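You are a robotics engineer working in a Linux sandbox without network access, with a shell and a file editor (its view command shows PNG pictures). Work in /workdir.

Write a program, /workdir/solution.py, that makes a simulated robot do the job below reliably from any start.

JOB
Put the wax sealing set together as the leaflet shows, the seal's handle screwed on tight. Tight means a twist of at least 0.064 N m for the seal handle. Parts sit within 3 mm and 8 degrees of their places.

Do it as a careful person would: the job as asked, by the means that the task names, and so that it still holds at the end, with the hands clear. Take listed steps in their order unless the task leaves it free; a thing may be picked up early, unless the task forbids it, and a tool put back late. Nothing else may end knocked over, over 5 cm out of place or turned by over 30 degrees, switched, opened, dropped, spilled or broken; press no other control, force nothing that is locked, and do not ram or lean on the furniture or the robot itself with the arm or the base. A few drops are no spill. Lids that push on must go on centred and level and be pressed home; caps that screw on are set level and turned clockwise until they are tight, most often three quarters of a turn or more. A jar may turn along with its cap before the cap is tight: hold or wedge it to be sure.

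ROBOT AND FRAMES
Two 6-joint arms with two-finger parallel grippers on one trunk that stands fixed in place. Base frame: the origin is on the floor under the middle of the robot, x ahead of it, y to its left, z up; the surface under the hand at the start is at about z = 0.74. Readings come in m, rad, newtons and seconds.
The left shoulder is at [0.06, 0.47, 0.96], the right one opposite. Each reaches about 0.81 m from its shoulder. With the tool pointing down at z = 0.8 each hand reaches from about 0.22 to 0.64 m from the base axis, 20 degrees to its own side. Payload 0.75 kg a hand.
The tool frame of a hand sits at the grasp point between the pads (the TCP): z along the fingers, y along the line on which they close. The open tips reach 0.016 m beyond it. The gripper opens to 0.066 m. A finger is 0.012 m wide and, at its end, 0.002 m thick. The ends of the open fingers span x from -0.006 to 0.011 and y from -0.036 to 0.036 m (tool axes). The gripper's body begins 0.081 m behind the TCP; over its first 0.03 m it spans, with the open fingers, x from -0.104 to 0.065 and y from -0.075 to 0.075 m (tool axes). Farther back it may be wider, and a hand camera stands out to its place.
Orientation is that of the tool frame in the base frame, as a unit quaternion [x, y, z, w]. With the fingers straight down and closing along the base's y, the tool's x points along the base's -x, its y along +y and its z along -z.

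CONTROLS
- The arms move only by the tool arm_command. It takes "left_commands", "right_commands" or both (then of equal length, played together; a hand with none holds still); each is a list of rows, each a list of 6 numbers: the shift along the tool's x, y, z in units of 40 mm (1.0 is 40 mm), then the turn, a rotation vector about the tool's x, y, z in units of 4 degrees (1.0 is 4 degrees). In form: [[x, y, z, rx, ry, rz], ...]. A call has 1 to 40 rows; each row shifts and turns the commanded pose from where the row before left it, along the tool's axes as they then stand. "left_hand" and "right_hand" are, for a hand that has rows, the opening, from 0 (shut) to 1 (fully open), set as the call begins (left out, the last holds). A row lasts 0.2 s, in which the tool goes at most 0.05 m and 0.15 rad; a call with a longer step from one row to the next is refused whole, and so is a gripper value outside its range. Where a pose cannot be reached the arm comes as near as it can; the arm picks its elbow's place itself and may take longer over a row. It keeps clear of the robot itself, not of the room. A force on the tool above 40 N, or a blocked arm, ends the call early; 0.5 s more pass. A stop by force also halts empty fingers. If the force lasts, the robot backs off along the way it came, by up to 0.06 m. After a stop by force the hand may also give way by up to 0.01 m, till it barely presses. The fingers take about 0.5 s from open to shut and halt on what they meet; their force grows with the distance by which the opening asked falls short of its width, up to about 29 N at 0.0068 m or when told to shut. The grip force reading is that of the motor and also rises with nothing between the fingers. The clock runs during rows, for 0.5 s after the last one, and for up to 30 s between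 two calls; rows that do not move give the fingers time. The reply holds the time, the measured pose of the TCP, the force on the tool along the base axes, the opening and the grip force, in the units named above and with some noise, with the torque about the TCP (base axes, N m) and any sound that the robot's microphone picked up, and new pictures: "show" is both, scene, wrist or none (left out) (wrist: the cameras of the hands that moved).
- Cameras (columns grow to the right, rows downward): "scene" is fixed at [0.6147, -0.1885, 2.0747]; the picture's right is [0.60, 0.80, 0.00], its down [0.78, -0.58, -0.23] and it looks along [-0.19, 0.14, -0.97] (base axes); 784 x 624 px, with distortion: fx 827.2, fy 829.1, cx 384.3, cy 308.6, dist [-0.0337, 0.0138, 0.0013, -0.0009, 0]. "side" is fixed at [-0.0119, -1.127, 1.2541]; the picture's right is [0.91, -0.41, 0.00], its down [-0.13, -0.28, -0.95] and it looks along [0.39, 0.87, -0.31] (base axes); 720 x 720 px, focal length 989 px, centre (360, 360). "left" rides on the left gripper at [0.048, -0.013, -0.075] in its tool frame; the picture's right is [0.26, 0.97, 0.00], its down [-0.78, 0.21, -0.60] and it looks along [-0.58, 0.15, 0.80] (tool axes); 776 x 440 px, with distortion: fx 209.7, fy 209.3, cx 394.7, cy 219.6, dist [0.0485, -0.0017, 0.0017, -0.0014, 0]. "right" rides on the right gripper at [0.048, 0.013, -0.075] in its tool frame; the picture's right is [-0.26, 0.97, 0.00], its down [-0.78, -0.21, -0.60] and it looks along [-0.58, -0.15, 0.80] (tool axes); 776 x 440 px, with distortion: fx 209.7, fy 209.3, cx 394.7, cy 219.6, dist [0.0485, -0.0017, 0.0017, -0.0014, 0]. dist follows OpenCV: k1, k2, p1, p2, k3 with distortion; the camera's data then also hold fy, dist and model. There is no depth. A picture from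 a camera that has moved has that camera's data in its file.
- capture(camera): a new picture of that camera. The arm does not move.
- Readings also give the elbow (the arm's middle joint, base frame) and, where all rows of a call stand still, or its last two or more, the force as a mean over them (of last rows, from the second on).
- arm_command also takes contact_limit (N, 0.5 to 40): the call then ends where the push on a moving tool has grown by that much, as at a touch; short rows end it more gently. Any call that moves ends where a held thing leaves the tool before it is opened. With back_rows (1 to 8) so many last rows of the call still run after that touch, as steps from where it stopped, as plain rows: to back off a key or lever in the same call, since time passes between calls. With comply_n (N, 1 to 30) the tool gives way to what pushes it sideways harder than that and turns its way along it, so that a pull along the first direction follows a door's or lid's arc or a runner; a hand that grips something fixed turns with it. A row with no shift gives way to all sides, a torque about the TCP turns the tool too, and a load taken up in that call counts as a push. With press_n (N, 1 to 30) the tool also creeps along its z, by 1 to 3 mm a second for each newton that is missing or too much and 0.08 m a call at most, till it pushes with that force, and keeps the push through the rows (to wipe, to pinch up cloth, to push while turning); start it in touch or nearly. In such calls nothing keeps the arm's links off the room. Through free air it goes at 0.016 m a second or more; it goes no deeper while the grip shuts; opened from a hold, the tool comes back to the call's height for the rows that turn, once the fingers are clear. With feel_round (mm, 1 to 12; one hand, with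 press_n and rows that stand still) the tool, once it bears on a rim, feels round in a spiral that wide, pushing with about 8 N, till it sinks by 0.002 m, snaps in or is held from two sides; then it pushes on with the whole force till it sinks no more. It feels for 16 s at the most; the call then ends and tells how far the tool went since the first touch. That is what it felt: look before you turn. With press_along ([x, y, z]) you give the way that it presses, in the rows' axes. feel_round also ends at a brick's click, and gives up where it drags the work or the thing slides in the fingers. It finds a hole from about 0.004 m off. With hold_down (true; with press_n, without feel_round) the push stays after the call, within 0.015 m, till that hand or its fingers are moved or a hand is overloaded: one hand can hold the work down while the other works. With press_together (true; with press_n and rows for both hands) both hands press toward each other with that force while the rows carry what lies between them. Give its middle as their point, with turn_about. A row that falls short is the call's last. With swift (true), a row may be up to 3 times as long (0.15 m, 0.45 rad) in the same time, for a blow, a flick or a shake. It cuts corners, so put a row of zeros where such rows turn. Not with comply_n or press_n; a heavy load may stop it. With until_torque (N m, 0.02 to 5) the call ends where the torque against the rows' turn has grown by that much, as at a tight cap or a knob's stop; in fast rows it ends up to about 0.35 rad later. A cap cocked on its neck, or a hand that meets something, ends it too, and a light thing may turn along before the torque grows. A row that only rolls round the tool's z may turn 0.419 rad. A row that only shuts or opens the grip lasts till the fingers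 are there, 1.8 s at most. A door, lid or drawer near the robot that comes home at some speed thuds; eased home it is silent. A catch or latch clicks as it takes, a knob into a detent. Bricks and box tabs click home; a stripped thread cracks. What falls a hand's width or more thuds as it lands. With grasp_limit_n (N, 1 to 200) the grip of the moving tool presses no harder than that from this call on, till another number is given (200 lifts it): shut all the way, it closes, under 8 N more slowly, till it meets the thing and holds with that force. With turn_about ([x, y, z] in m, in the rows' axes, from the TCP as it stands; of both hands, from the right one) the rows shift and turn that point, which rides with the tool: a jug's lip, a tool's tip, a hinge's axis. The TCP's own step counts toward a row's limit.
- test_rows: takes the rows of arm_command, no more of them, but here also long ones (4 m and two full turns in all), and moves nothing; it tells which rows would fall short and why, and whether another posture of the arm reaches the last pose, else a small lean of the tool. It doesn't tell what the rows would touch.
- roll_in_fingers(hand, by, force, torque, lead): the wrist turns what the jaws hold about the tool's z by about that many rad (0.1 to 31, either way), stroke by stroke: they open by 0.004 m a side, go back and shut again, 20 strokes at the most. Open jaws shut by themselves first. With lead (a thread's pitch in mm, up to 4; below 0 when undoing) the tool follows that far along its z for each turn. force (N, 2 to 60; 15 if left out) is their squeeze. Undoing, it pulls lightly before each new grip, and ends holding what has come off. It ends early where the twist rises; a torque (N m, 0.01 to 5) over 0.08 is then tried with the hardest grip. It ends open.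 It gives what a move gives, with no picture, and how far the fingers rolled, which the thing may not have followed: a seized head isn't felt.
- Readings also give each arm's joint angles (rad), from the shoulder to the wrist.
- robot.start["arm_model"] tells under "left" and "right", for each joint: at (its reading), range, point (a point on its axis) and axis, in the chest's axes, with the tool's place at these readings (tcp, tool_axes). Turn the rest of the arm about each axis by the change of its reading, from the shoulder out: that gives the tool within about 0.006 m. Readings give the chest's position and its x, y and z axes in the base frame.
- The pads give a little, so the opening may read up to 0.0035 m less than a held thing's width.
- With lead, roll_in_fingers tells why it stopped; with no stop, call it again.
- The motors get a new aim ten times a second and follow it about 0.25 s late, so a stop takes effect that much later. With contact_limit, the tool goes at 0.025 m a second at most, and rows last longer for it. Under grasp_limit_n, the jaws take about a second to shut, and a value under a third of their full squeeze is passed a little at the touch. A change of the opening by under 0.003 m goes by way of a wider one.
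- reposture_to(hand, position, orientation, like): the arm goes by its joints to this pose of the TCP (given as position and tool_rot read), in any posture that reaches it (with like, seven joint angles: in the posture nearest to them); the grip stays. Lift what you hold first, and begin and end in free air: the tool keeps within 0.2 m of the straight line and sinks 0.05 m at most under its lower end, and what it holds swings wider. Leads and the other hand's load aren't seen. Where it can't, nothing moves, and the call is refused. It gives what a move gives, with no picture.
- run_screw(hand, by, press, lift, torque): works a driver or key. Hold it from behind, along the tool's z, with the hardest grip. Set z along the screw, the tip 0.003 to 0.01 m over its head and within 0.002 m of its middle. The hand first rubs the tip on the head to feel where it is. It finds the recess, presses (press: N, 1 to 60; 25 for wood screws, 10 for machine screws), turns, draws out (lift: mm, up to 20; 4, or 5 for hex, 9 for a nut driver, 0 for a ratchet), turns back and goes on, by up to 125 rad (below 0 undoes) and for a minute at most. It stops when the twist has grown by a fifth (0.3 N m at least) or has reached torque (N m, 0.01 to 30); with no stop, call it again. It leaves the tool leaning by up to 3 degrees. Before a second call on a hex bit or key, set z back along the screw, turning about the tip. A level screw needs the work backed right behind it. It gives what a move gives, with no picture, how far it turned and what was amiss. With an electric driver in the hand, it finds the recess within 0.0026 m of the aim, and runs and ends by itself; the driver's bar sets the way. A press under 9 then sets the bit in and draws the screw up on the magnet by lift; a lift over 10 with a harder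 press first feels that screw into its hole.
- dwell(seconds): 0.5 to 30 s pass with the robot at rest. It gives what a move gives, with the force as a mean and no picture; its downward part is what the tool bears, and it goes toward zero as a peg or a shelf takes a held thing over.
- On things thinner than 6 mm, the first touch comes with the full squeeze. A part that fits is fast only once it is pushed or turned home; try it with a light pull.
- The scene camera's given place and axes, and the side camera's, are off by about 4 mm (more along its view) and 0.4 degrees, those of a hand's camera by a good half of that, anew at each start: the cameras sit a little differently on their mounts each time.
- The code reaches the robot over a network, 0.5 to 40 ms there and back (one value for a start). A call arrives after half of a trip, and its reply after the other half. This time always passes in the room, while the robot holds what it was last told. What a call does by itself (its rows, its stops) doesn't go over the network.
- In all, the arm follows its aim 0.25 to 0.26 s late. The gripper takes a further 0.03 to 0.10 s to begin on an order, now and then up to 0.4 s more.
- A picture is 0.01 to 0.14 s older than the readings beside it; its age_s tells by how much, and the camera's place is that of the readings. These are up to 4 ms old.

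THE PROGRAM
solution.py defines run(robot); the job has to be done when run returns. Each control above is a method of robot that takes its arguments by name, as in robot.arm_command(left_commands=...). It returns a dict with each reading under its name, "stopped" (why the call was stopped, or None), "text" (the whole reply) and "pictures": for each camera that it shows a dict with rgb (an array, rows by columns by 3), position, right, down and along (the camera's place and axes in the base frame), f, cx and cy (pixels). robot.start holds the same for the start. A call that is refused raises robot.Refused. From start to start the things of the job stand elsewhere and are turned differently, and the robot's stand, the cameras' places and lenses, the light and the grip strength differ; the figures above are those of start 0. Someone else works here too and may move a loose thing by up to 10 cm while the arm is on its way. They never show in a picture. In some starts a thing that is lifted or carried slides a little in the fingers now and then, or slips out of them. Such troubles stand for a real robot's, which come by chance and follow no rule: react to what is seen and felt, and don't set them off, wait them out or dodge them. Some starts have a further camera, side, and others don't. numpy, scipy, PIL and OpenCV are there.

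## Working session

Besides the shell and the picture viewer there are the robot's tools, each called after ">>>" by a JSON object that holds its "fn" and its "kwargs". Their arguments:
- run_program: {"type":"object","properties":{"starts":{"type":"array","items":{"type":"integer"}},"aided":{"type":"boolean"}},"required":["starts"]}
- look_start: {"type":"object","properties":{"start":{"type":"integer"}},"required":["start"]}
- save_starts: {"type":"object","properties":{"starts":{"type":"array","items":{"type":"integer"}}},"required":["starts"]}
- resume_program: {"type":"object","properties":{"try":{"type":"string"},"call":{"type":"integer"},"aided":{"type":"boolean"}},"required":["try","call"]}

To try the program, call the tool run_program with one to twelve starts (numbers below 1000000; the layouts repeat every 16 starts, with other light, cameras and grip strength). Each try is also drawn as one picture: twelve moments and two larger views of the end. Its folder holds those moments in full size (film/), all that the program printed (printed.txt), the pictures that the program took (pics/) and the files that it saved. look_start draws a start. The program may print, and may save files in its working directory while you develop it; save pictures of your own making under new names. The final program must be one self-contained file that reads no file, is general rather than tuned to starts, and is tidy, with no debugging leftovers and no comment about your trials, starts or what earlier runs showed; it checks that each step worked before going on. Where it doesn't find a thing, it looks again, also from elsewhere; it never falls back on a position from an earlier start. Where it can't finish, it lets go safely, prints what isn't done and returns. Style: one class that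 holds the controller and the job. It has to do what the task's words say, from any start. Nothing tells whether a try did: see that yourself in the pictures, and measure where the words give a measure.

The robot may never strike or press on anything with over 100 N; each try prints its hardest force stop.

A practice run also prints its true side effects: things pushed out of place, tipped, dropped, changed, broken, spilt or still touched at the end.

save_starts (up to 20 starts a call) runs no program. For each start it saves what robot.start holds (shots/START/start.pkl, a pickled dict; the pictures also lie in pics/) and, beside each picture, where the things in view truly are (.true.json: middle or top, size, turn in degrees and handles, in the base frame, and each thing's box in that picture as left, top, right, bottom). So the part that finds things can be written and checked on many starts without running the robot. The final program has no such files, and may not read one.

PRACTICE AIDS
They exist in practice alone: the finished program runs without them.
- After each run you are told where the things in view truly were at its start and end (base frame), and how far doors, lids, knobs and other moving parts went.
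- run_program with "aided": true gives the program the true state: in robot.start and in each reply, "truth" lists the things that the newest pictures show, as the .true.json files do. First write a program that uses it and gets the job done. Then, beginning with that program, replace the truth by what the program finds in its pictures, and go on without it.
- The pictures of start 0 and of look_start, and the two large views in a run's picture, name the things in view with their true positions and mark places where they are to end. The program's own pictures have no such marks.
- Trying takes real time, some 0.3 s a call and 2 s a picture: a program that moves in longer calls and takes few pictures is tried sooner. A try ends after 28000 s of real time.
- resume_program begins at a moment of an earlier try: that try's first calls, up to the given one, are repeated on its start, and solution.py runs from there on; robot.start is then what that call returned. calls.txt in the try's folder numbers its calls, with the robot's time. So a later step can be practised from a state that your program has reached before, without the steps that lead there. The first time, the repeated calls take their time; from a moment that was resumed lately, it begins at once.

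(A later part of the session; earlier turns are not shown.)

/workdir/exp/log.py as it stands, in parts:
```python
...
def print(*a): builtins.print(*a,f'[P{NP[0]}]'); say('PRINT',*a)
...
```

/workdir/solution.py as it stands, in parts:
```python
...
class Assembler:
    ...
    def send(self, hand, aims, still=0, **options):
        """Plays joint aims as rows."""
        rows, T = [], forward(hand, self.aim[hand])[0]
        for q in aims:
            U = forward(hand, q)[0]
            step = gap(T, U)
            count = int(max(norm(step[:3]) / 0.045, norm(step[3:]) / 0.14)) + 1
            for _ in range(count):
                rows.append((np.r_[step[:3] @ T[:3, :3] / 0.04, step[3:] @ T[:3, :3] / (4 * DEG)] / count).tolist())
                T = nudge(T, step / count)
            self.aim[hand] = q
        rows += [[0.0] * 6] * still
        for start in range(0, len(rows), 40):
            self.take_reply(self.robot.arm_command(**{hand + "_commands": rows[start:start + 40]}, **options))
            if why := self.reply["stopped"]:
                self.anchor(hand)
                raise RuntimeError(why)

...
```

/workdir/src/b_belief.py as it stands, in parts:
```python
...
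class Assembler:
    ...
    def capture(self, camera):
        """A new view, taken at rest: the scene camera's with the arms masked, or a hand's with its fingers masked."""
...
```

>>> {"fn": "run_program", "kwargs": {"starts": [300,301,302,303,304,305,306,307,308,309,310,311], "aided": false}}

```text
start 300: the program ran to its end; ended at 1059 s after 792 calls; force stops 0; side effects: none; picture: runs/043_start300/film.png
truly, at the start (base frame, m): sealing set board middle [0.551, 0.059, 0.747], turned -107.0 degrees; tealight middle [0.527, 0.223, 0.747], turned -20.0 degrees; stove pillar middle [0.418, 0.155, 0.773], turned -90.0 degrees; stove pillar middle [0.418, 0.109, 0.773], turned -90.0 degrees; stove pillar middle [0.418, 0.063, 0.773], turned -90.0 degrees; stove ring middle [0.558, -0.23, 0.745], turned 9.0 degrees; melting spoon middle [0.436, -0.14, 0.748], turned -71.0 degrees; square seal head middle [0.419, 0.23, 0.75], turned -89.0 degrees; seal handle middle [0.461, 0.234, 0.773], turned -4.0 degrees; letter-m type block middle [0.476, 0.33, 0.752], turned -87.0 degrees; letter-t type block middle [0.461, 0.41, 0.752], turned -85.0 degrees; letter-u type block middle [0.561, 0.335, 0.752], turned -94.0 degrees; letter-w type block middle [0.426, 0.483, 0.752], turned -86.0 degrees; type holder middle [0.566, 0.505, 0.753], turned -90.0 degrees; letter-v type block middle [0.481, 0.545, 0.752], turned -95.0 degrees; pillar rack middle [0.418, 0.086, 0.746], turned -90.0 degrees
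truly, at the end (base frame, m): sealing set board middle [0.554, 0.06, 0.747], turned -110.0 degrees; tealight middle [0.566, 0.093, 0.759], turned -26.0 degrees; stove pillar middle [0.56, 0.124, 0.775], turned -79.0 degrees; stove pillar middle [0.595, 0.083, 0.775], turned -63.0 degrees; stove pillar middle [0.543, 0.073, 0.775], turned -94.0 degrees; stove ring middle [0.567, 0.094, 0.801], turned 11.0 degrees; melting spoon middle [0.534, 0.072, 0.805], turned -144.0 degrees; square seal head middle [0.536, 0.009, 0.761], turned -23.0 degrees; seal handle middle [0.536, 0.009, 0.797], turned -20.0 degrees; maple washi roll middle [0.356, -0.454, 0.755], turned -90.0 degrees; spotted washi roll middle [0.356, -0.527, 0.747], turned -90.0 degrees; daisy washi roll middle [0.429, -0.454, 0.747], turned -90.0 degrees; striped washi roll middle [0.356, -0.6, 0.747], turned -90.0 degrees; letter-w type block middle [0.426, 0.483, 0.752], turned -86.0 degrees; maple washi roll middle [0.429, -0.527, 0.747], turned -90.0 degrees; locking wedge middle [0.411, 0.55, 0.75], turned -10.0 degrees
Step failed: the handle does not reach its place as it is held
The set is together and the handle is tight.

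start 301: the program ran to its end; ended at 1042 s after 795 calls; force stops 0; side effects: none; picture: runs/043_start301/film.png
truly, at the start (base frame, m): sealing set board middle [0.583, 0.018, 0.747], turned -90.0 degrees; tealight middle [0.544, 0.156, 0.747], turned -156.0 degrees; stove pillar middle [0.452, 0.159, 0.773], turned -106.0 degrees; stove pillar middle [0.44, 0.115, 0.773], turned -106.0 degrees; stove pillar middle [0.427, 0.071, 0.773], turned -106.0 degrees; stove ring middle [0.551, -0.151, 0.745], turned -92.0 degrees; melting spoon middle [0.46, -0.162, 0.748], turned -85.0 degrees; square seal head middle [0.49, -0.054, 0.75], turned -76.0 degrees; seal handle middle [0.493, 0.268, 0.773], turned -172.0 degrees; pillar rack middle [0.433, 0.093, 0.746], turned -106.0 degrees; letter-m type block middle [0.476, 0.38, 0.752], turned -87.0 degrees; letter-t type block middle [0.461, 0.46, 0.752], turned -85.0 degrees; letter-u type block middle [0.561, 0.385, 0.752], turned -94.0 degrees; maple washi roll middle [0.356, -0.404, 0.755], turned -90.0 degrees; daisy washi roll middle [0.429, -0.404, 0.747], turned -90.0 degrees; starry washi roll middle [0.502, -0.404, 0.747], turned -90.0 degrees
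truly, at the end (base frame, m): sealing set board middle [0.583, 0.018, 0.747], turned -91.0 degrees; tealight middle [0.583, 0.054, 0.759], turned -164.0 degrees; stove pillar middle [0.615, 0.053, 0.775], turned -16.0 degrees; stove pillar middle [0.569, 0.081, 0.775], turned -77.0 degrees; stove pillar middle [0.567, 0.027, 0.775], turned -135.0 degrees; stove ring middle [0.584, 0.054, 0.801], turned -91.0 degrees; melting spoon middle [0.56, 0.022, 0.805], turned -126.0 degrees; square seal head middle [0.582, -0.036, 0.761], turned -4.0 degrees; seal handle middle [0.582, -0.036, 0.797], turned 163.0 degrees; maple washi roll middle [0.356, -0.404, 0.755], turned -90.0 degrees; spotted washi roll middle [0.356, -0.477, 0.747], turned -90.0 degrees; striped washi roll middle [0.356, -0.55, 0.747], turned -90.0 degrees; letter-w type block middle [0.426, 0.533, 0.752], turned -86.0 degrees; maple washi roll middle [0.429, -0.477, 0.747], turned -90.0 degrees; daisy washi roll middle [0.429, -0.404, 0.747], turned -90.0 degrees; letter-t type block middle [0.461, 0.46, 0.752], turned -85.0 degrees
Step failed: not where it should be: head
The set is together and the handle is tight.

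start 302: the program ran to its end; ended at 946 s after 771 calls; force stops 0; side effects: none; picture: runs/043_start302/film.png
truly, at the start (base frame, m): sealing set board middle [0.568, -0.005, 0.747], turned -94.0 degrees; tealight middle [0.593, 0.194, 0.747], turned -37.0 degrees; stove pillar middle [0.449, 0.151, 0.773], turned -88.0 degrees; stove pillar middle [0.451, 0.105, 0.773], turned -88.0 degrees; stove pillar middle [0.452, 0.059, 0.773], turned -88.0 degrees; stove ring middle [0.552, -0.214, 0.745], turned 89.0 degrees; melting spoon middle [0.448, -0.135, 0.748], turned -73.0 degrees; square seal head middle [0.371, -0.073, 0.75], turned -51.0 degrees; seal handle middle [0.4, 0.248, 0.773], turned 70.0 degrees; letter-m type block middle [0.476, 0.33, 0.752], turned -87.0 degrees; pillar rack middle [0.451, 0.082, 0.746], turned -88.0 degrees; letter-t type block middle [0.461, 0.41, 0.752], turned -85.0 degrees; letter-u type block middle [0.561, 0.335, 0.752], turned -94.0 degrees; letter-w type block middle [0.426, 0.483, 0.752], turned -86.0 degrees; maple washi roll middle [0.356, -0.454, 0.755], turned -90.0 degrees; daisy washi roll middle [0.429, -0.454, 0.747], turned -90.0 degrees
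truly, at the end (base frame, m): sealing set board middle [0.57, -0.006, 0.747], turned -98.0 degrees; tealight middle [0.574, 0.029, 0.759], turned -53.0 degrees; stove pillar middle [0.605, 0.025, 0.775], turned 6.0 degrees; stove pillar middle [0.563, 0.058, 0.775], turned -82.0 degrees; stove pillar middle [0.556, 0.005, 0.775], turned -98.0 degrees; stove ring middle [0.575, 0.03, 0.801], turned 22.0 degrees; melting spoon middle [0.547, 0.001, 0.805], turned -133.0 degrees; square seal head middle [0.562, -0.06, 0.761], turned -101.0 degrees; seal handle middle [0.562, -0.06, 0.797], turned 34.0 degrees; maple washi roll middle [0.356, -0.454, 0.755], turned -90.0 degrees; spotted washi roll middle [0.356, -0.527, 0.747], turned -90.0 degrees; letter-w type block middle [0.426, 0.483, 0.752], turned -86.0 degrees; locking wedge middle [0.411, 0.55, 0.75], turned -10.0 degrees; daisy washi roll middle [0.429, -0.454, 0.747], turned -90.0 degrees; striped washi roll middle [0.356, -0.6, 0.747], turned -90.0 degrees; maple washi roll middle [0.429, -0.527, 0.747], turned -90.0 degrees
The set is together and the handle is tight.

start 303: the program ran to its end; ended at 904 s after 684 calls; force stops 0; side effects: none; picture: runs/043_start303/film.png
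truly, at the start (base frame, m): sealing set board middle [0.506, -0.06, 0.747], turned -84.0 degrees; tealight middle [0.505, 0.115, 0.747], turned -136.0 degrees; stove pillar middle [0.367, 0.095, 0.773], turned -78.0 degrees; stove pillar middle [0.376, 0.05, 0.773], turned -78.0 degrees; stove pillar middle [0.386, 0.005, 0.773], turned -78.0 degrees; stove ring middle [0.517, -0.236, 0.745], turned -168.0 degrees; melting spoon middle [0.356, -0.201, 0.748], turned -97.0 degrees; square seal head middle [0.571, 0.228, 0.75], turned -52.0 degrees; seal handle middle [0.418, -0.235, 0.773], turned 20.0 degrees; daisy washi roll middle [0.379, -0.454, 0.747], turned -90.0 degrees; starry washi roll middle [0.452, -0.454, 0.747], turned -90.0 degrees; maple washi roll middle [0.306, -0.454, 0.755], turned -90.0 degrees; pillar rack middle [0.381, 0.027, 0.746], turned -78.0 degrees; maple washi roll middle [0.379, -0.527, 0.747], turned -90.0 degrees; starry washi roll middle [0.452, -0.527, 0.747], turned -90.0 degrees; spotted washi roll middle [0.306, -0.527, 0.747], turned -90.0 degrees
truly, at the end (base frame, m): sealing set board middle [0.507, -0.06, 0.747], turned -84.0 degrees; tealight middle [0.503, -0.024, 0.759], turned -141.0 degrees; stove pillar middle [0.534, -0.02, 0.775], turned -95.0 degrees; stove pillar middle [0.491, -0.052, 0.775], turned -84.0 degrees; stove pillar middle [0.485, 0.001, 0.775], turned -69.0 degrees; stove ring middle [0.503, -0.024, 0.801], turned 157.0 degrees; melting spoon middle [0.485, -0.06, 0.805], turned -119.0 degrees; square seal head middle [0.512, -0.113, 0.761], turned -177.0 degrees; seal handle middle [0.512, -0.113, 0.797], turned 14.0 degrees; maple washi roll middle [0.306, -0.454, 0.755], turned -90.0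 degrees; letter-w type block middle [0.376, 0.483, 0.752], turned -86.0 degrees; spotted washi roll middle [0.306, -0.527, 0.747], turned -90.0 degrees; locking wedge middle [0.361, 0.55, 0.75], turned -10.0 degrees; daisy washi roll middle [0.379, -0.454, 0.747], turned -90.0 degrees; letter-t type block middle [0.411, 0.41, 0.752], turned -85.0 degrees; maple washi roll middle [0.379, -0.527, 0.747], turned -90.0 degrees
The set is together and the handle is tight.

start 304: the program ran to its end; ended at 844 s after 656 calls; force stops 0; side effects: none; picture: runs/043_start304/film.png
truly, at the start (base frame, m): sealing set board middle [0.515, 0.005, 0.747], turned -78.0 degrees; tealight middle [0.521, 0.21, 0.747], turned 20.0 degrees; stove pillar middle [0.377, 0.136, 0.773], turned -79.0 degrees; stove pillar middle [0.386, 0.091, 0.773], turned -79.0 degrees; stove pillar middle [0.395, 0.046, 0.773], turned -79.0 degrees; stove ring middle [0.514, -0.255, 0.745], turned 140.0 degrees; melting spoon middle [0.347, -0.108, 0.748], turned -88.0 degrees; square seal head middle [0.457, -0.146, 0.75], turned -77.0 degrees; seal handle middle [0.512, -0.135, 0.773], turned -162.0 degrees; pillar rack middle [0.39, 0.068, 0.746], turned -79.0 degrees; letter-m type block middle [0.426, 0.33, 0.752], turned -87.0 degrees; letter-u type block middle [0.511, 0.335, 0.752], turned -94.0 degrees; maple washi roll middle [0.306, -0.454, 0.755], turned -90.0 degrees; daisy washi roll middle [0.379, -0.454, 0.747], turned -90.0 degrees; letter-t type block middle [0.411, 0.41, 0.752], turned -85.0 degrees; sealing set leaflet middle [0.699, -0.029, 0.873], turned -90.0 degrees
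truly, at the end (base frame, m): sealing set board middle [0.515, 0.005, 0.747], turned -79.0 degrees; tealight middle [0.508, 0.04, 0.759], turned -3.0 degrees; stove pillar middle [0.538, 0.046, 0.775], turned -64.0 degrees; stove pillar middle [0.487, 0.063, 0.775], turned -79.0 degrees; stove pillar middle [0.498, 0.01, 0.775], turned -79.0 degrees; stove ring middle [0.509, 0.04, 0.801], turned 161.0 degrees; melting spoon middle [0.492, 0.005, 0.805], turned -114.0 degrees; square seal head middle [0.525, -0.048, 0.761], turned -82.0 degrees; seal handle middle [0.525, -0.048, 0.797], turned -165.0 degrees; maple washi roll middle [0.306, -0.454, 0.755], turned -90.0 degrees; spotted washi roll middle [0.306, -0.527, 0.747], turned -90.0 degrees; letter-w type block middle [0.376, 0.483, 0.752], turned -86.0 degrees; locking wedge middle [0.361, 0.55, 0.75], turned -10.0 degrees; daisy washi roll middle [0.379, -0.454, 0.747], turned -90.0 degrees; maple washi roll middle [0.379, -0.527, 0.747], turned -90.0 degrees; letter-t type block middle [0.411, 0.41, 0.752], turned -85.0 degrees
Step failed: not where it should be: ring
The set is together and the handle is tight.

start 305: the program ran to its end; ended at 823 s after 638 calls; force stops 0; side effects: none; picture: runs/043_start305/film.png
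truly, at the start (base frame, m): sealing set board middle [0.516, -0.025, 0.747], turned -90.0 degrees; tealight middle [0.474, 0.136, 0.747], turned -58.0 degrees; stove pillar middle [0.384, 0.191, 0.773], turned -81.0 degrees; stove pillar middle [0.391, 0.146, 0.773], turned -81.0 degrees; stove pillar middle [0.398, 0.101, 0.773], turned -81.0 degrees; stove ring middle [0.525, -0.198, 0.745], turned -72.0 degrees; melting spoon middle [0.358, -0.158, 0.748], turned -79.0 degrees; square seal head middle [0.429, -0.224, 0.75], turned 173.0 degrees; seal handle middle [0.33, -0.021, 0.773], turned 37.0 degrees; pillar rack middle [0.394, 0.123, 0.746], turned -81.0 degrees; letter-m type block middle [0.426, 0.33, 0.752], turned -87.0 degrees; daisy washi roll middle [0.379, -0.454, 0.747], turned -90.0 degrees; maple washi roll middle [0.306, -0.454, 0.755], turned -90.0 degrees; starry washi roll middle [0.452, -0.454, 0.747], turned -90.0 degrees; sealing set leaflet middle [0.695, -0.025, 0.873], turned -90.0 degrees; letter-u type block middle [0.511, 0.335, 0.752], turned -94.0 degrees
truly, at the end (base frame, m): sealing set board middle [0.515, -0.024, 0.747], turned -91.0 degrees; tealight middle [0.515, 0.011, 0.759], turned -71.0 degrees; stove pillar middle [0.5, -0.015, 0.775], turned -31.0 degrees; stove pillar middle [0.501, 0.039, 0.775], turned -76.0 degrees; stove pillar middle [0.547, 0.011, 0.775], turned -46.0 degrees; stove ring middle [0.515, 0.012, 0.801], turned -91.0 degrees; melting spoon middle [0.491, -0.022, 0.805], turned -126.0 degrees; square seal head middle [0.514, -0.078, 0.761], turned -94.0 degrees; seal handle middle [0.514, -0.078, 0.797], turned 22.0 degrees; maple washi roll middle [0.306, -0.454, 0.755], turned -90.0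 degrees; spotted washi roll middle [0.306, -0.527, 0.747], turned -90.0 degrees; letter-w type block middle [0.376, 0.483, 0.752], turned -86.0 degrees; locking wedge middle [0.361, 0.55, 0.75], turned -10.0 degrees; daisy washi roll middle [0.379, -0.454, 0.747], turned -90.0 degrees; maple washi roll middle [0.379, -0.527, 0.747], turned -90.0 degrees; letter-t type block middle [0.411, 0.41, 0.752], turned -85.0 degrees
The set is together and the handle is tight.

start 306: the program ran to its end; ended at 993 s after 751 calls; force stops 0; side effects: none; picture: runs/043_start306/film.png
truly, at the start (base frame, m): sealing set board middle [0.509, -0.031, 0.747], turned -87.0 degrees; tealight middle [0.523, 0.11, 0.747], turned 34.0 degrees; stove pillar middle [0.341, 0.156, 0.773], turned -90.0 degrees; stove pillar middle [0.342, 0.11, 0.773], turned -90.0 degrees; stove pillar middle [0.342, 0.064, 0.773], turned -90.0 degrees; stove ring middle [0.524, -0.198, 0.745], turned -144.0 degrees; melting spoon middle [0.382, -0.176, 0.748], turned -110.0 degrees; square seal head middle [0.384, -0.067, 0.75], turned -164.0 degrees; seal handle middle [0.483, 0.187, 0.773], turned 101.0 degrees; pillar rack middle [0.342, 0.087, 0.746], turned -90.0 degrees; letter-m type block middle [0.426, 0.33, 0.752], turned -87.0 degrees; letter-u type block middle [0.511, 0.335, 0.752], turned -94.0 degrees; letter-t type block middle [0.411, 0.41, 0.752], turned -85.0 degrees; letter-w type block middle [0.376, 0.483, 0.752], turned -86.0 degrees; type holder middle [0.516, 0.505, 0.753], turned -90.0 degrees; locking wedge middle [0.361, 0.55, 0.75], turned -10.0 degrees
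truly, at the end (base frame, m): sealing set board middle [0.52, -0.025, 0.747], turned -89.0 degrees; tealight middle [0.52, 0.01, 0.759], turned 22.0 degrees; stove pillar middle [0.504, 0.038, 0.775], turned -78.0 degrees; stove pillar middle [0.551, 0.011, 0.775], turned -44.0 degrees; stove pillar middle [0.505, -0.016, 0.775], turned -104.0 degrees; stove ring middle [0.52, 0.011, 0.801], turned -90.0 degrees; melting spoon middle [0.496, -0.022, 0.805], turned -124.0 degrees; square seal head middle [0.52, -0.079, 0.761], turned -92.0 degrees; seal handle middle [0.52, -0.079, 0.797], turned 61.0 degrees; maple washi roll middle [0.306, -0.454, 0.755], turned -90.0 degrees; spotted washi roll middle [0.306, -0.527, 0.747], turned -90.0 degrees; letter-w type block middle [0.376, 0.483, 0.752], turned -86.0 degrees; locking wedge middle [0.361, 0.55, 0.75], turned -10.0 degrees; daisy washi roll middle [0.379, -0.454, 0.747], turned -90.0 degrees; maple washi roll middle [0.379, -0.527, 0.747], turned -90.0 degrees; letter-t type block middle [0.411, 0.41, 0.752], turned -85.0 degrees
Step failed: missed by the fingers: tealight
The set is together and the handle is tight.

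start 307: the program ran to its end; ended at 881 s after 667 calls; force stops 0; side effects: none; picture: runs/043_start307/film.png
truly, at the start (base frame, m): sealing set board middle [0.481, -0.012, 0.747], turned -91.0 degrees; tealight middle [0.514, 0.221, 0.747], turned 50.0 degrees; stove pillar middle [0.376, 0.168, 0.773], turned -94.0 degrees; stove pillar middle [0.373, 0.122, 0.773], turned -94.0 degrees; stove pillar middle [0.37, 0.076, 0.773], turned -94.0 degrees; stove ring middle [0.526, -0.19, 0.745], turned -70.0 degrees; melting spoon middle [0.353, -0.206, 0.748], turned -86.0 degrees; square seal head middle [0.439, -0.139, 0.75], turned 122.0 degrees; seal handle middle [0.369, 0.238, 0.773], turned 117.0 degrees; pillar rack middle [0.372, 0.099, 0.746], turned -94.0 degrees; letter-m type block middle [0.426, 0.33, 0.752], turned -87.0 degrees; letter-u type block middle [0.511, 0.335, 0.752], turned -94.0 degrees; letter-t type block middle [0.411, 0.41, 0.752], turned -85.0 degrees; sealing set leaflet middle [0.695, -0.025, 0.873], turned -90.0 degrees; letter-w type block middle [0.376, 0.483, 0.752], turned -86.0 degrees; daisy washi roll middle [0.379, -0.454, 0.747], turned -90.0 degrees
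truly, at the end (base frame, m): sealing set board middle [0.481, -0.012, 0.747], turned -91.0 degrees; tealight middle [0.482, 0.023, 0.759], turned 17.0 degrees; stove pillar middle [0.513, 0.024, 0.775], turned -91.0 degrees; stove pillar middle [0.467, 0.051, 0.775], turned -90.0 degrees; stove pillar middle [0.466, -0.003, 0.775], turned -91.0 degrees; stove ring middle [0.482, 0.024, 0.801], turned -90.0 degrees; melting spoon middle [0.459, -0.009, 0.805], turned -126.0 degrees; square seal head middle [0.48, -0.066, 0.761], turned 176.0 degrees; seal handle middle [0.48, -0.066, 0.797], turned 83.0 degrees; maple washi roll middle [0.306, -0.454, 0.755], turned -90.0 degrees; letter-w type block middle [0.376, 0.483, 0.752], turned -86.0 degrees; spotted washi roll middle [0.306, -0.527, 0.747], turned -90.0 degrees; locking wedge middle [0.361, 0.55, 0.75], turned -10.0 degrees; daisy washi roll middle [0.379, -0.454, 0.747], turned -90.0 degrees; letter-t type block middle [0.411, 0.41, 0.752], turned -85.0 degrees; maple washi roll middle [0.379, -0.527, 0.747], turned -90.0 degrees
The set is together and the handle is tight.

start 308: the program ran to its end; ended at 916 s after 698 calls; force stops 0; side effects: none; picture: runs/043_start308/film.png
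truly, at the start (base frame, m): sealing set board middle [0.535, -0.053, 0.747], turned -90.0 degrees; tealight middle [0.525, 0.273, 0.747], turned -83.0 degrees; stove pillar middle [0.426, 0.162, 0.773], turned -96.0 degrees; stove pillar middle [0.42, 0.116, 0.773], turned -96.0 degrees; stove pillar middle [0.415, 0.07, 0.773], turned -96.0 degrees; stove ring middle [0.466, -0.229, 0.745], turned -19.0 degrees; melting spoon middle [0.352, -0.168, 0.748], turned -90.0 degrees; square seal head middle [0.554, -0.259, 0.75], turned 141.0 degrees; seal handle middle [0.345, 0.072, 0.773], turned 11.0 degrees; pillar rack middle [0.418, 0.093, 0.746], turned -96.0 degrees; letter-m type block middle [0.426, 0.33, 0.752], turned -87.0 degrees; letter-u type block middle [0.511, 0.335, 0.752], turned -94.0 degrees; sealing set leaflet middle [0.696, -0.053, 0.873], turned -90.0 degrees; letter-t type block middle [0.411, 0.41, 0.752], turned -85.0 degrees; maple washi roll middle [0.306, -0.454, 0.755], turned -90.0 degrees; daisy washi roll middle [0.379, -0.454, 0.747], turned -90.0 degrees
truly, at the end (base frame, m): sealing set board middle [0.535, -0.052, 0.747], turned -91.0 degrees; tealight middle [0.536, -0.016, 0.759], turned 9.0 degrees; stove pillar middle [0.567, -0.017, 0.775], turned -13.0 degrees; stove pillar middle [0.52, -0.042, 0.775], turned -103.0 degrees; stove pillar middle [0.521, 0.011, 0.775], turned -91.0 degrees; stove ring middle [0.536, -0.016, 0.801], turned 29.0 degrees; melting spoon middle [0.512, -0.047, 0.805], turned -126.0 degrees; square seal head middle [0.534, -0.106, 0.761], turned 176.0 degrees; seal handle middle [0.534, -0.106, 0.797], turned -21.0 degrees; maple washi roll middle [0.306, -0.454, 0.755], turned -90.0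 degrees; spotted washi roll middle [0.306, -0.527, 0.747], turned -90.0 degrees; letter-w type block middle [0.376, 0.483, 0.752], turned -86.0 degrees; locking wedge middle [0.361, 0.55, 0.75], turned -10.0 degrees; daisy washi roll middle [0.379, -0.454, 0.747], turned -90.0 degrees; maple washi roll middle [0.379, -0.527, 0.747], turned -90.0 degrees; letter-t type block middle [0.411, 0.41, 0.752], turned -85.0 degrees
Step failed: not where it should be: tealight
The set is together and the handle is tight.

start 309: the program ran to its end; ended at 900 s after 685 calls; force stops 0; side effects: none; picture: runs/043_start309/film.png
truly, at the start (base frame, m): sealing set board middle [0.491, -0.031, 0.747], turned -86.0 degrees; tealight middle [0.576, 0.254, 0.747], turned -122.0 degrees; stove pillar middle [0.376, 0.181, 0.773], turned -84.0 degrees; stove pillar middle [0.381, 0.135, 0.773], turned -84.0 degrees; stove pillar middle [0.386, 0.089, 0.773], turned -84.0 degrees; stove ring middle [0.462, -0.187, 0.745], turned 84.0 degrees; melting spoon middle [0.373, -0.113, 0.748], turned -84.0 degrees; square seal head middle [0.549, -0.277, 0.75], turned -51.0 degrees; seal handle middle [0.546, 0.112, 0.773], turned -148.0 degrees; pillar rack middle [0.383, 0.112, 0.746], turned -84.0 degrees; sealing set leaflet middle [0.695, -0.025, 0.873], turned -90.0 degrees; letter-m type block middle [0.426, 0.33, 0.752], turned -87.0 degrees; maple washi roll middle [0.306, -0.454, 0.755], turned -90.0 degrees; daisy washi roll middle [0.379, -0.454, 0.747], turned -90.0 degrees; starry washi roll middle [0.452, -0.454, 0.747], turned -90.0 degrees
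truly, at the end (base frame, m): sealing set board middle [0.493, -0.031, 0.747], turned -86.0 degrees; tealight middle [0.491, 0.004, 0.759], turned -177.0 degrees; stove pillar middle [0.477, -0.023, 0.775], turned -71.0 degrees; stove pillar middle [0.473, 0.031, 0.775], turned -72.0 degrees; stove pillar middle [0.522, 0.007, 0.775], turned -99.0 degrees; stove ring middle [0.491, 0.005, 0.801], turned 154.0 degrees; melting spoon middle [0.471, -0.028, 0.805], turned -120.0 degrees; square seal head middle [0.497, -0.085, 0.761], turned 1.0 degrees; seal handle middle [0.497, -0.085, 0.797], turned -166.0 degrees; maple washi roll middle [0.306, -0.454, 0.755], turned -90.0 degrees; spotted washi roll middle [0.306, -0.527, 0.747], turned -90.0 degrees; letter-w type block middle [0.376, 0.483, 0.752], turned -86.0 degrees; daisy washi roll middle [0.379, -0.454, 0.747], turned -90.0 degrees; locking wedge middle [0.361, 0.55, 0.75], turned -10.0 degrees; maple washi roll middle [0.379, -0.527, 0.747], turned -90.0 degrees; letter-t type block middle [0.411, 0.41, 0.752], turned -85.0 degrees
The set is together and the handle is tight.

start 310: the program ran to its end; ended at 1004 s after 848 calls; force stops 0; side effects: none; picture: runs/043_start310/film.png
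truly, at the start (base frame, m): sealing set board middle [0.524, -0.127, 0.747], turned -81.0 degrees; tealight middle [0.548, 0.114, 0.747], turned 115.0 degrees; stove pillar middle [0.403, -0.026, 0.773], turned -86.0 degrees; stove pillar middle [0.406, -0.072, 0.773], turned -86.0 degrees; stove pillar middle [0.408, -0.118, 0.773], turned -86.0 degrees; stove ring middle [0.461, -0.293, 0.745], turned -10.0 degrees; melting spoon middle [0.358, -0.285, 0.748], turned -102.0 degrees; square seal head middle [0.427, 0.136, 0.75], turned -174.0 degrees; seal handle middle [0.538, 0.014, 0.773], turned 79.0 degrees; pillar rack middle [0.407, -0.095, 0.746], turned -86.0 degrees; letter-m type block middle [0.426, 0.23, 0.752], turned -87.0 degrees; letter-u type block middle [0.511, 0.235, 0.752], turned -94.0 degrees; letter-t type block middle [0.411, 0.31, 0.752], turned -85.0 degrees; sealing set leaflet middle [0.695, -0.125, 0.873], turned -90.0 degrees; letter-w type block middle [0.376, 0.383, 0.752], turned -86.0 degrees
truly, at the end (base frame, m): sealing set board middle [0.526, -0.125, 0.747], turned -83.0 degrees; tealight middle [0.522, -0.089, 0.759], turned 83.0 degrees; stove pillar middle [0.509, -0.118, 0.775], turned -98.0 degrees; stove pillar middle [0.552, -0.085, 0.775], turned -97.0 degrees; stove pillar middle [0.503, -0.064, 0.775], turned -97.0 degrees; stove ring middle [0.521, -0.088, 0.801], turned 38.0 degrees; melting spoon middle [0.503, -0.124, 0.805], turned -117.0 degrees; square seal head middle [0.533, -0.178, 0.761], turned -86.0 degrees; seal handle middle [0.533, -0.178, 0.797], turned 84.0 degrees; maple washi roll middle [0.306, -0.554, 0.755], turned -90.0 degrees; locking wedge middle [0.361, 0.45, 0.75], turned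 -10.0 degrees; letter-w type block middle [0.376, 0.383, 0.752], turned -86.0 degrees; daisy washi roll middle [0.379, -0.554, 0.747], turned -90.0 degrees; letter-v type block middle [0.431, 0.445, 0.752], turned -95.0 degrees; spotted washi roll middle [0.306, -0.627, 0.747], turned -90.0 degrees; letter-t type block middle [0.411, 0.31, 0.752], turned -85.0 degrees
The set is together and the handle is tight.

start 311: the program ran to its end; ended at 897 s after 698 calls; force stops 0; side effects: none; picture: runs/043_start311/film.png
truly, at the start (base frame, m): sealing set board middle [0.52, 0.003, 0.747], turned -90.0 degrees; tealight middle [0.489, 0.216, 0.747], turned 53.0 degrees; stove pillar middle [0.403, 0.176, 0.773], turned -92.0 degrees; stove pillar middle [0.401, 0.13, 0.773], turned -92.0 degrees; stove pillar middle [0.399, 0.084, 0.773], turned -92.0 degrees; stove ring middle [0.491, -0.225, 0.745], turned -129.0 degrees; melting spoon middle [0.351, -0.201, 0.748], turned -96.0 degrees; square seal head middle [0.367, -0.07, 0.75], turned 110.0 degrees; seal handle middle [0.425, 0.275, 0.773], turned -82.0 degrees; pillar rack middle [0.4, 0.107, 0.746], turned -92.0 degrees; letter-m type block middle [0.426, 0.33, 0.752], turned -87.0 degrees; letter-u type block middle [0.511, 0.335, 0.752], turned -94.0 degrees; letter-t type block middle [0.411, 0.41, 0.752], turned -85.0 degrees; sealing set leaflet middle [0.685, -0.053, 0.873], turned -88.0 degrees; letter-w type block middle [0.376, 0.483, 0.752], turned -86.0 degrees; type holder middle [0.516, 0.505, 0.753], turned -90.0 degrees
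truly, at the end (base frame, m): sealing set board middle [0.52, 0.003, 0.747], turned -89.0 degrees; tealight middle [0.52, 0.038, 0.759], turned -16.0 degrees; stove pillar middle [0.504, 0.065, 0.775], turned -104.0 degrees; stove pillar middle [0.505, 0.011, 0.775], turned -104.0 degrees; stove pillar middle [0.55, 0.039, 0.775], turned -75.0 degrees; stove ring middle [0.519, 0.039, 0.801], turned 151.0 degrees; melting spoon middle [0.498, 0.006, 0.805], turned -124.0 degrees; square seal head middle [0.52, -0.051, 0.761], turned 178.0 degrees; seal handle middle [0.52, -0.051, 0.797], turned -117.0 degrees; maple washi roll middle [0.306, -0.454, 0.755], turned -90.0 degrees; spotted washi roll middle [0.306, -0.527, 0.747], turned -90.0 degrees; letter-w type block middle [0.376, 0.483, 0.752], turned -86.0 degrees; daisy washi roll middle [0.379, -0.454, 0.747], turned -90.0 degrees; locking wedge middle [0.361, 0.55, 0.75], turned -10.0 degrees; maple washi roll middle [0.379, -0.527, 0.747], turned -90.0 degrees; striped washi roll middle [0.306, -0.6, 0.747], turned -90.0 degrees
The set is together and the handle is tight.
```

View /workdir/runs/043_start306/film.png

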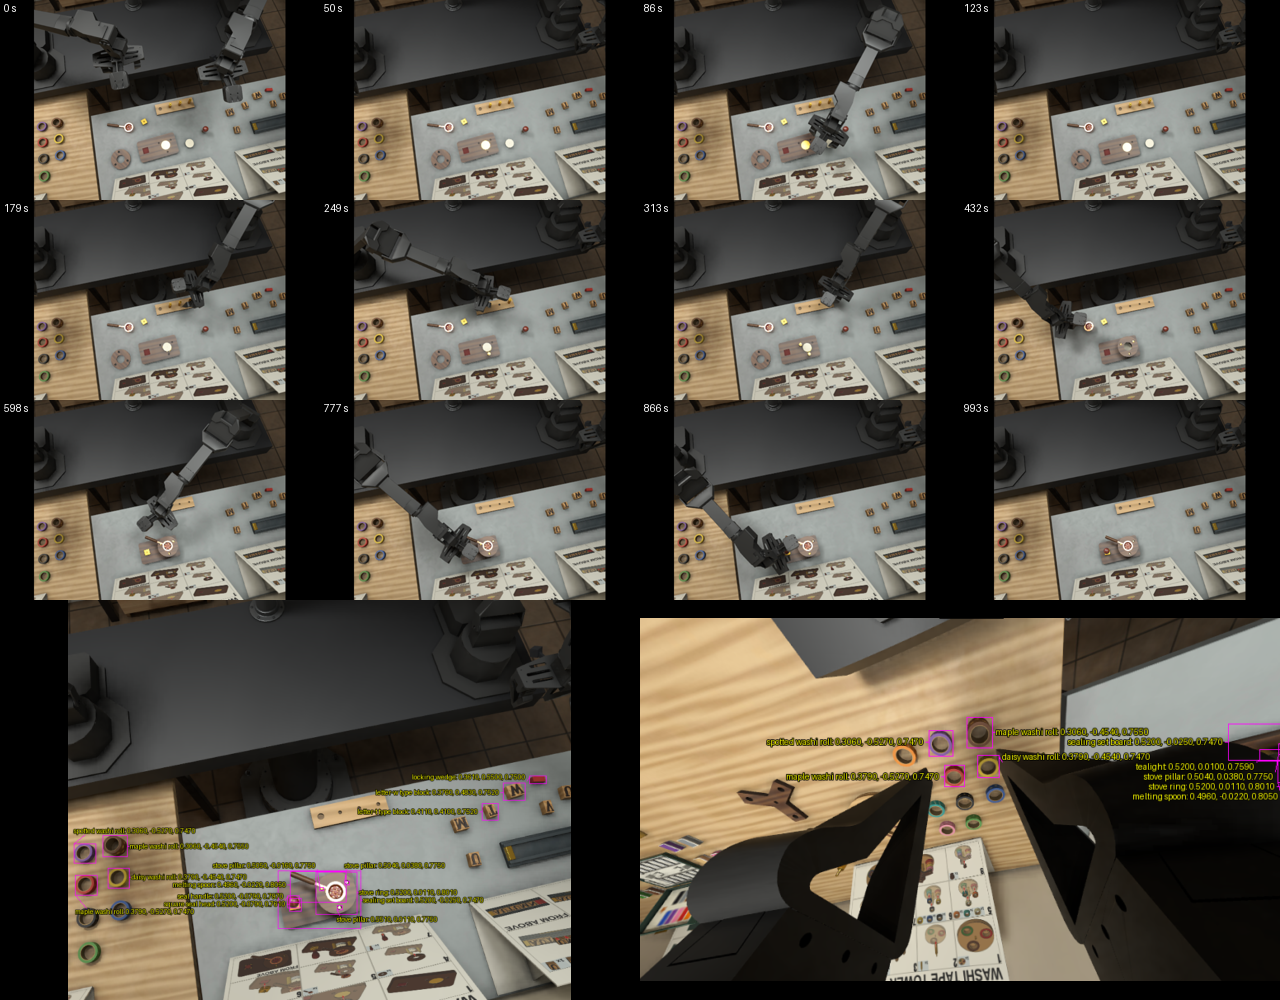

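View /workdir/runs/043_start301/film.png

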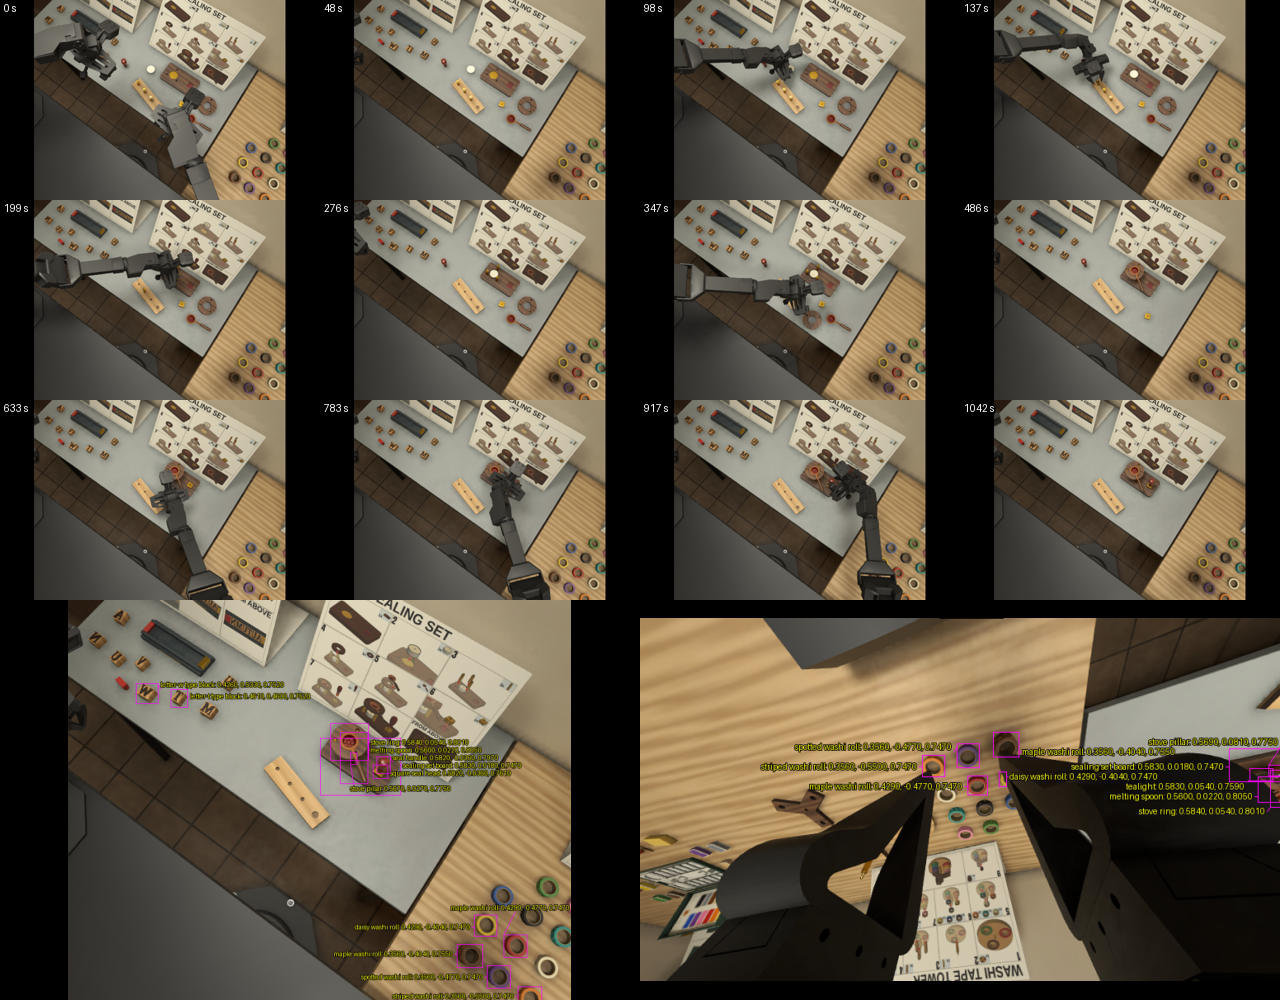

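```bash
cd /workdir; cp solution.py old/solution_043.py; for r in 043_start303 043_start307 042_start110; do echo $r; tail -32 runs/$r/calls.txt | sed 's/arm_command/a/; s/ s / /' | tr '\n' ';'; echo; done; grep -E '>stroke|^ *P[0-9]+ ' runs/042_start110/log.txt | tail -6 | cut -c1-60
```

```text
043_start303
653 837.7 a;654 844.9 a;655 845.9 dwell;656 845.9 capture;657 846.8 a;658 847.6 a;659 849.1 a;660 850.2 a;661 850.9 a;662 852.4 a;663 855.4 a;664 856.4 dwell;665 856.4 capture;666 857.4 a;667 858.9 a;668 859.6 a;669 860.3 a;670 861.0 a;671 862.5 a;672 864.1 a;673 865.1 dwell;674 865.1 capture;675 867.3 a;676 868.0 a;677 876.6 a;678 879.1 a;679 887.6 a;680 891.0 a;681 892.0 dwell;682 892.0 capture;683 900.8 a;684 903.7 a;
043_start307
636 815.3 a;637 821.9 a;638 822.9 dwell;639 823.0 capture;640 824.7 a;641 826.0 a;642 826.8 a;643 827.9 a;644 828.6 a;645 829.5 a;646 831.9 a;647 834.3 a;648 835.3 dwell;649 835.4 capture;650 836.3 a;651 837.9 a;652 838.6 a;653 839.3 a;654 841.7 a;655 843.1 a;656 844.1 dwell;657 844.1 capture;658 846.3 a;659 847.1 a;660 855.6 a;661 857.4 a;662 865.9 a;663 868.9 a;664 869.9 dwell;665 869.9 capture;666 878.7 a;667 881.4 a;
042_start110
708 872.4 a;709 873.1 a;710 874.6 a;711 877.5 a;712 878.5 dwell;713 878.5 capture;714 879.5 a;715 880.2 a;716 881.8 a;717 882.5 a;718 883.2 a;719 884.0 a;720 884.7 a;721 885.4 a;722 886.1 a;723 886.8 a;724 887.5 a;725 888.2 a;726 889.8 a;727 892.3 a;728 893.3 dwell;729 893.3 capture;730 895.5 a;731 896.2 a;732 904.8 a;733 906.1 a;734 914.6 a;735 918.1 a;736 919.1 dwell;737 919.1 capture;738 928.1 a;739 931.4 a;
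 P103 #694 han/228:84+83 boa/214:86+86 rac/138:98 spo/123:76
 >stroke right 20 2  #698 t861/730
 P104 #713 han/229:83+85 boa/238:91 rac/151:93 hea/106:85 sp
 >stroke right 8 1  #715 t880/750
 P105 #729 han/229:86+86 boa/207:91 rac/145:97 hea/106:73 ri
 P106 #737 spo/215:80+78 rin/201:93 boa/159:86+86 han/91:97 
```

```bash
cd /workdir; ls runs/043_start306/pics | grep png | head -22 | tr '\n' ' '; sed -n 28,75p runs/043_start306/calls.txt | sed 's/arm_command/a/; s/ s / /' | tr '\n' ';'; python - <<'E'
import cv2,glob,numpy as np
fs=sorted(glob.glob('/workdir/runs/043_start306/pics/*.png'))
fs=[f for f in fs if 28<int(f.split('/')[-1][:3])][:6]
ims=[]
for f in fs:
    im=cv2.imread(f); im=im if 'scene' in f else im[::-1,::-1]
    im=cv2.resize(im,(776,440)); cv2.putText(im,f.split('/')[-1],(5,20),0,.7,(0,255,255),2); ims.append(im)
cv2.imwrite('/workdir/v/b.png',np.vstack([np.hstack(ims[i:i+2]) for i in (0,2,4)]))
E
cat > solution.py <<'E'
import numpy as np
from scipy.spatial.transform import Rotation
def run(robot):
    def roll(r): return -1e3*Rotation.from_quat(r['right_tool_rot']).as_matrix()[:,2]@r['right_ft_torque']
    def show(tag,r):
        t=np.mean([roll(r)]+[roll(robot.dwell(seconds=.5)) for _ in range(3)])
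        y={t['name'].split()[-1]:t['yaw'] for t in robot.capture(camera="right").get('truth',[]) if 'seal h' in t['name'] or 'board' in t['name']}
        print(tag,'%.0f'%t,y)
    show('open',robot.arm_command(right_commands=[[0,0,0,0,0,1]]))
    show('shut',robot.arm_command(right_commands=[[0]*6]*4,right_hand=0))
    for k in range(10): show(k,robot.arm_command(right_commands=[[0,0,0.004,0,0,.35]],turn_about=[.0028,0,.008]))
E
```

```text
000_left.png 000_right.png 000_scene.png 000_side.png 006_scene.png 011_left.png 015_left.png 022_right.png 026_right.png 034_left.png 038_left.png 041_left.png 058_left.png 063_scene.png 069_left.png 072_left.png 076_left.png 081_left.png 087_left.png 090_left.png 097_left.png 106_left.png 28 92.5 capture;29 93.9 a;30 94.9 dwell;31 94.9 capture;32 95.7 a;33 96.5 a;34 97.2 a;35 97.9 a;36 98.7 a;37 99.4 a;38 100.1 a;39 100.9 a;40 102.6 a;41 104.1 a;42 107.1 a;43 109.4 a;44 110.4 dwell;45 110.5 capture;46 119.6 a;47 121.7 a;48 122.7 dwell;49 122.8 capture;50 134.2 a;51 135.9 a;52 136.8 a;53 137.9 dwell;54 137.9 capture;55 139.5 a;56 140.5 dwell;57 140.5 capture;58 141.8 a;59 142.8 dwell;60 142.9 capture;61 143.7 a;62 145.2 a;63 146.8 a;64 147.8 dwell;65 147.8 capture;66 149.4 a;67 152.1 a;68 153.0 a;69 154.1 dwell;70 154.1 capture;71 155.9 a;72 156.9 dwell;73 156.9 capture;74 157.8 a;75 158.5 a;
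```

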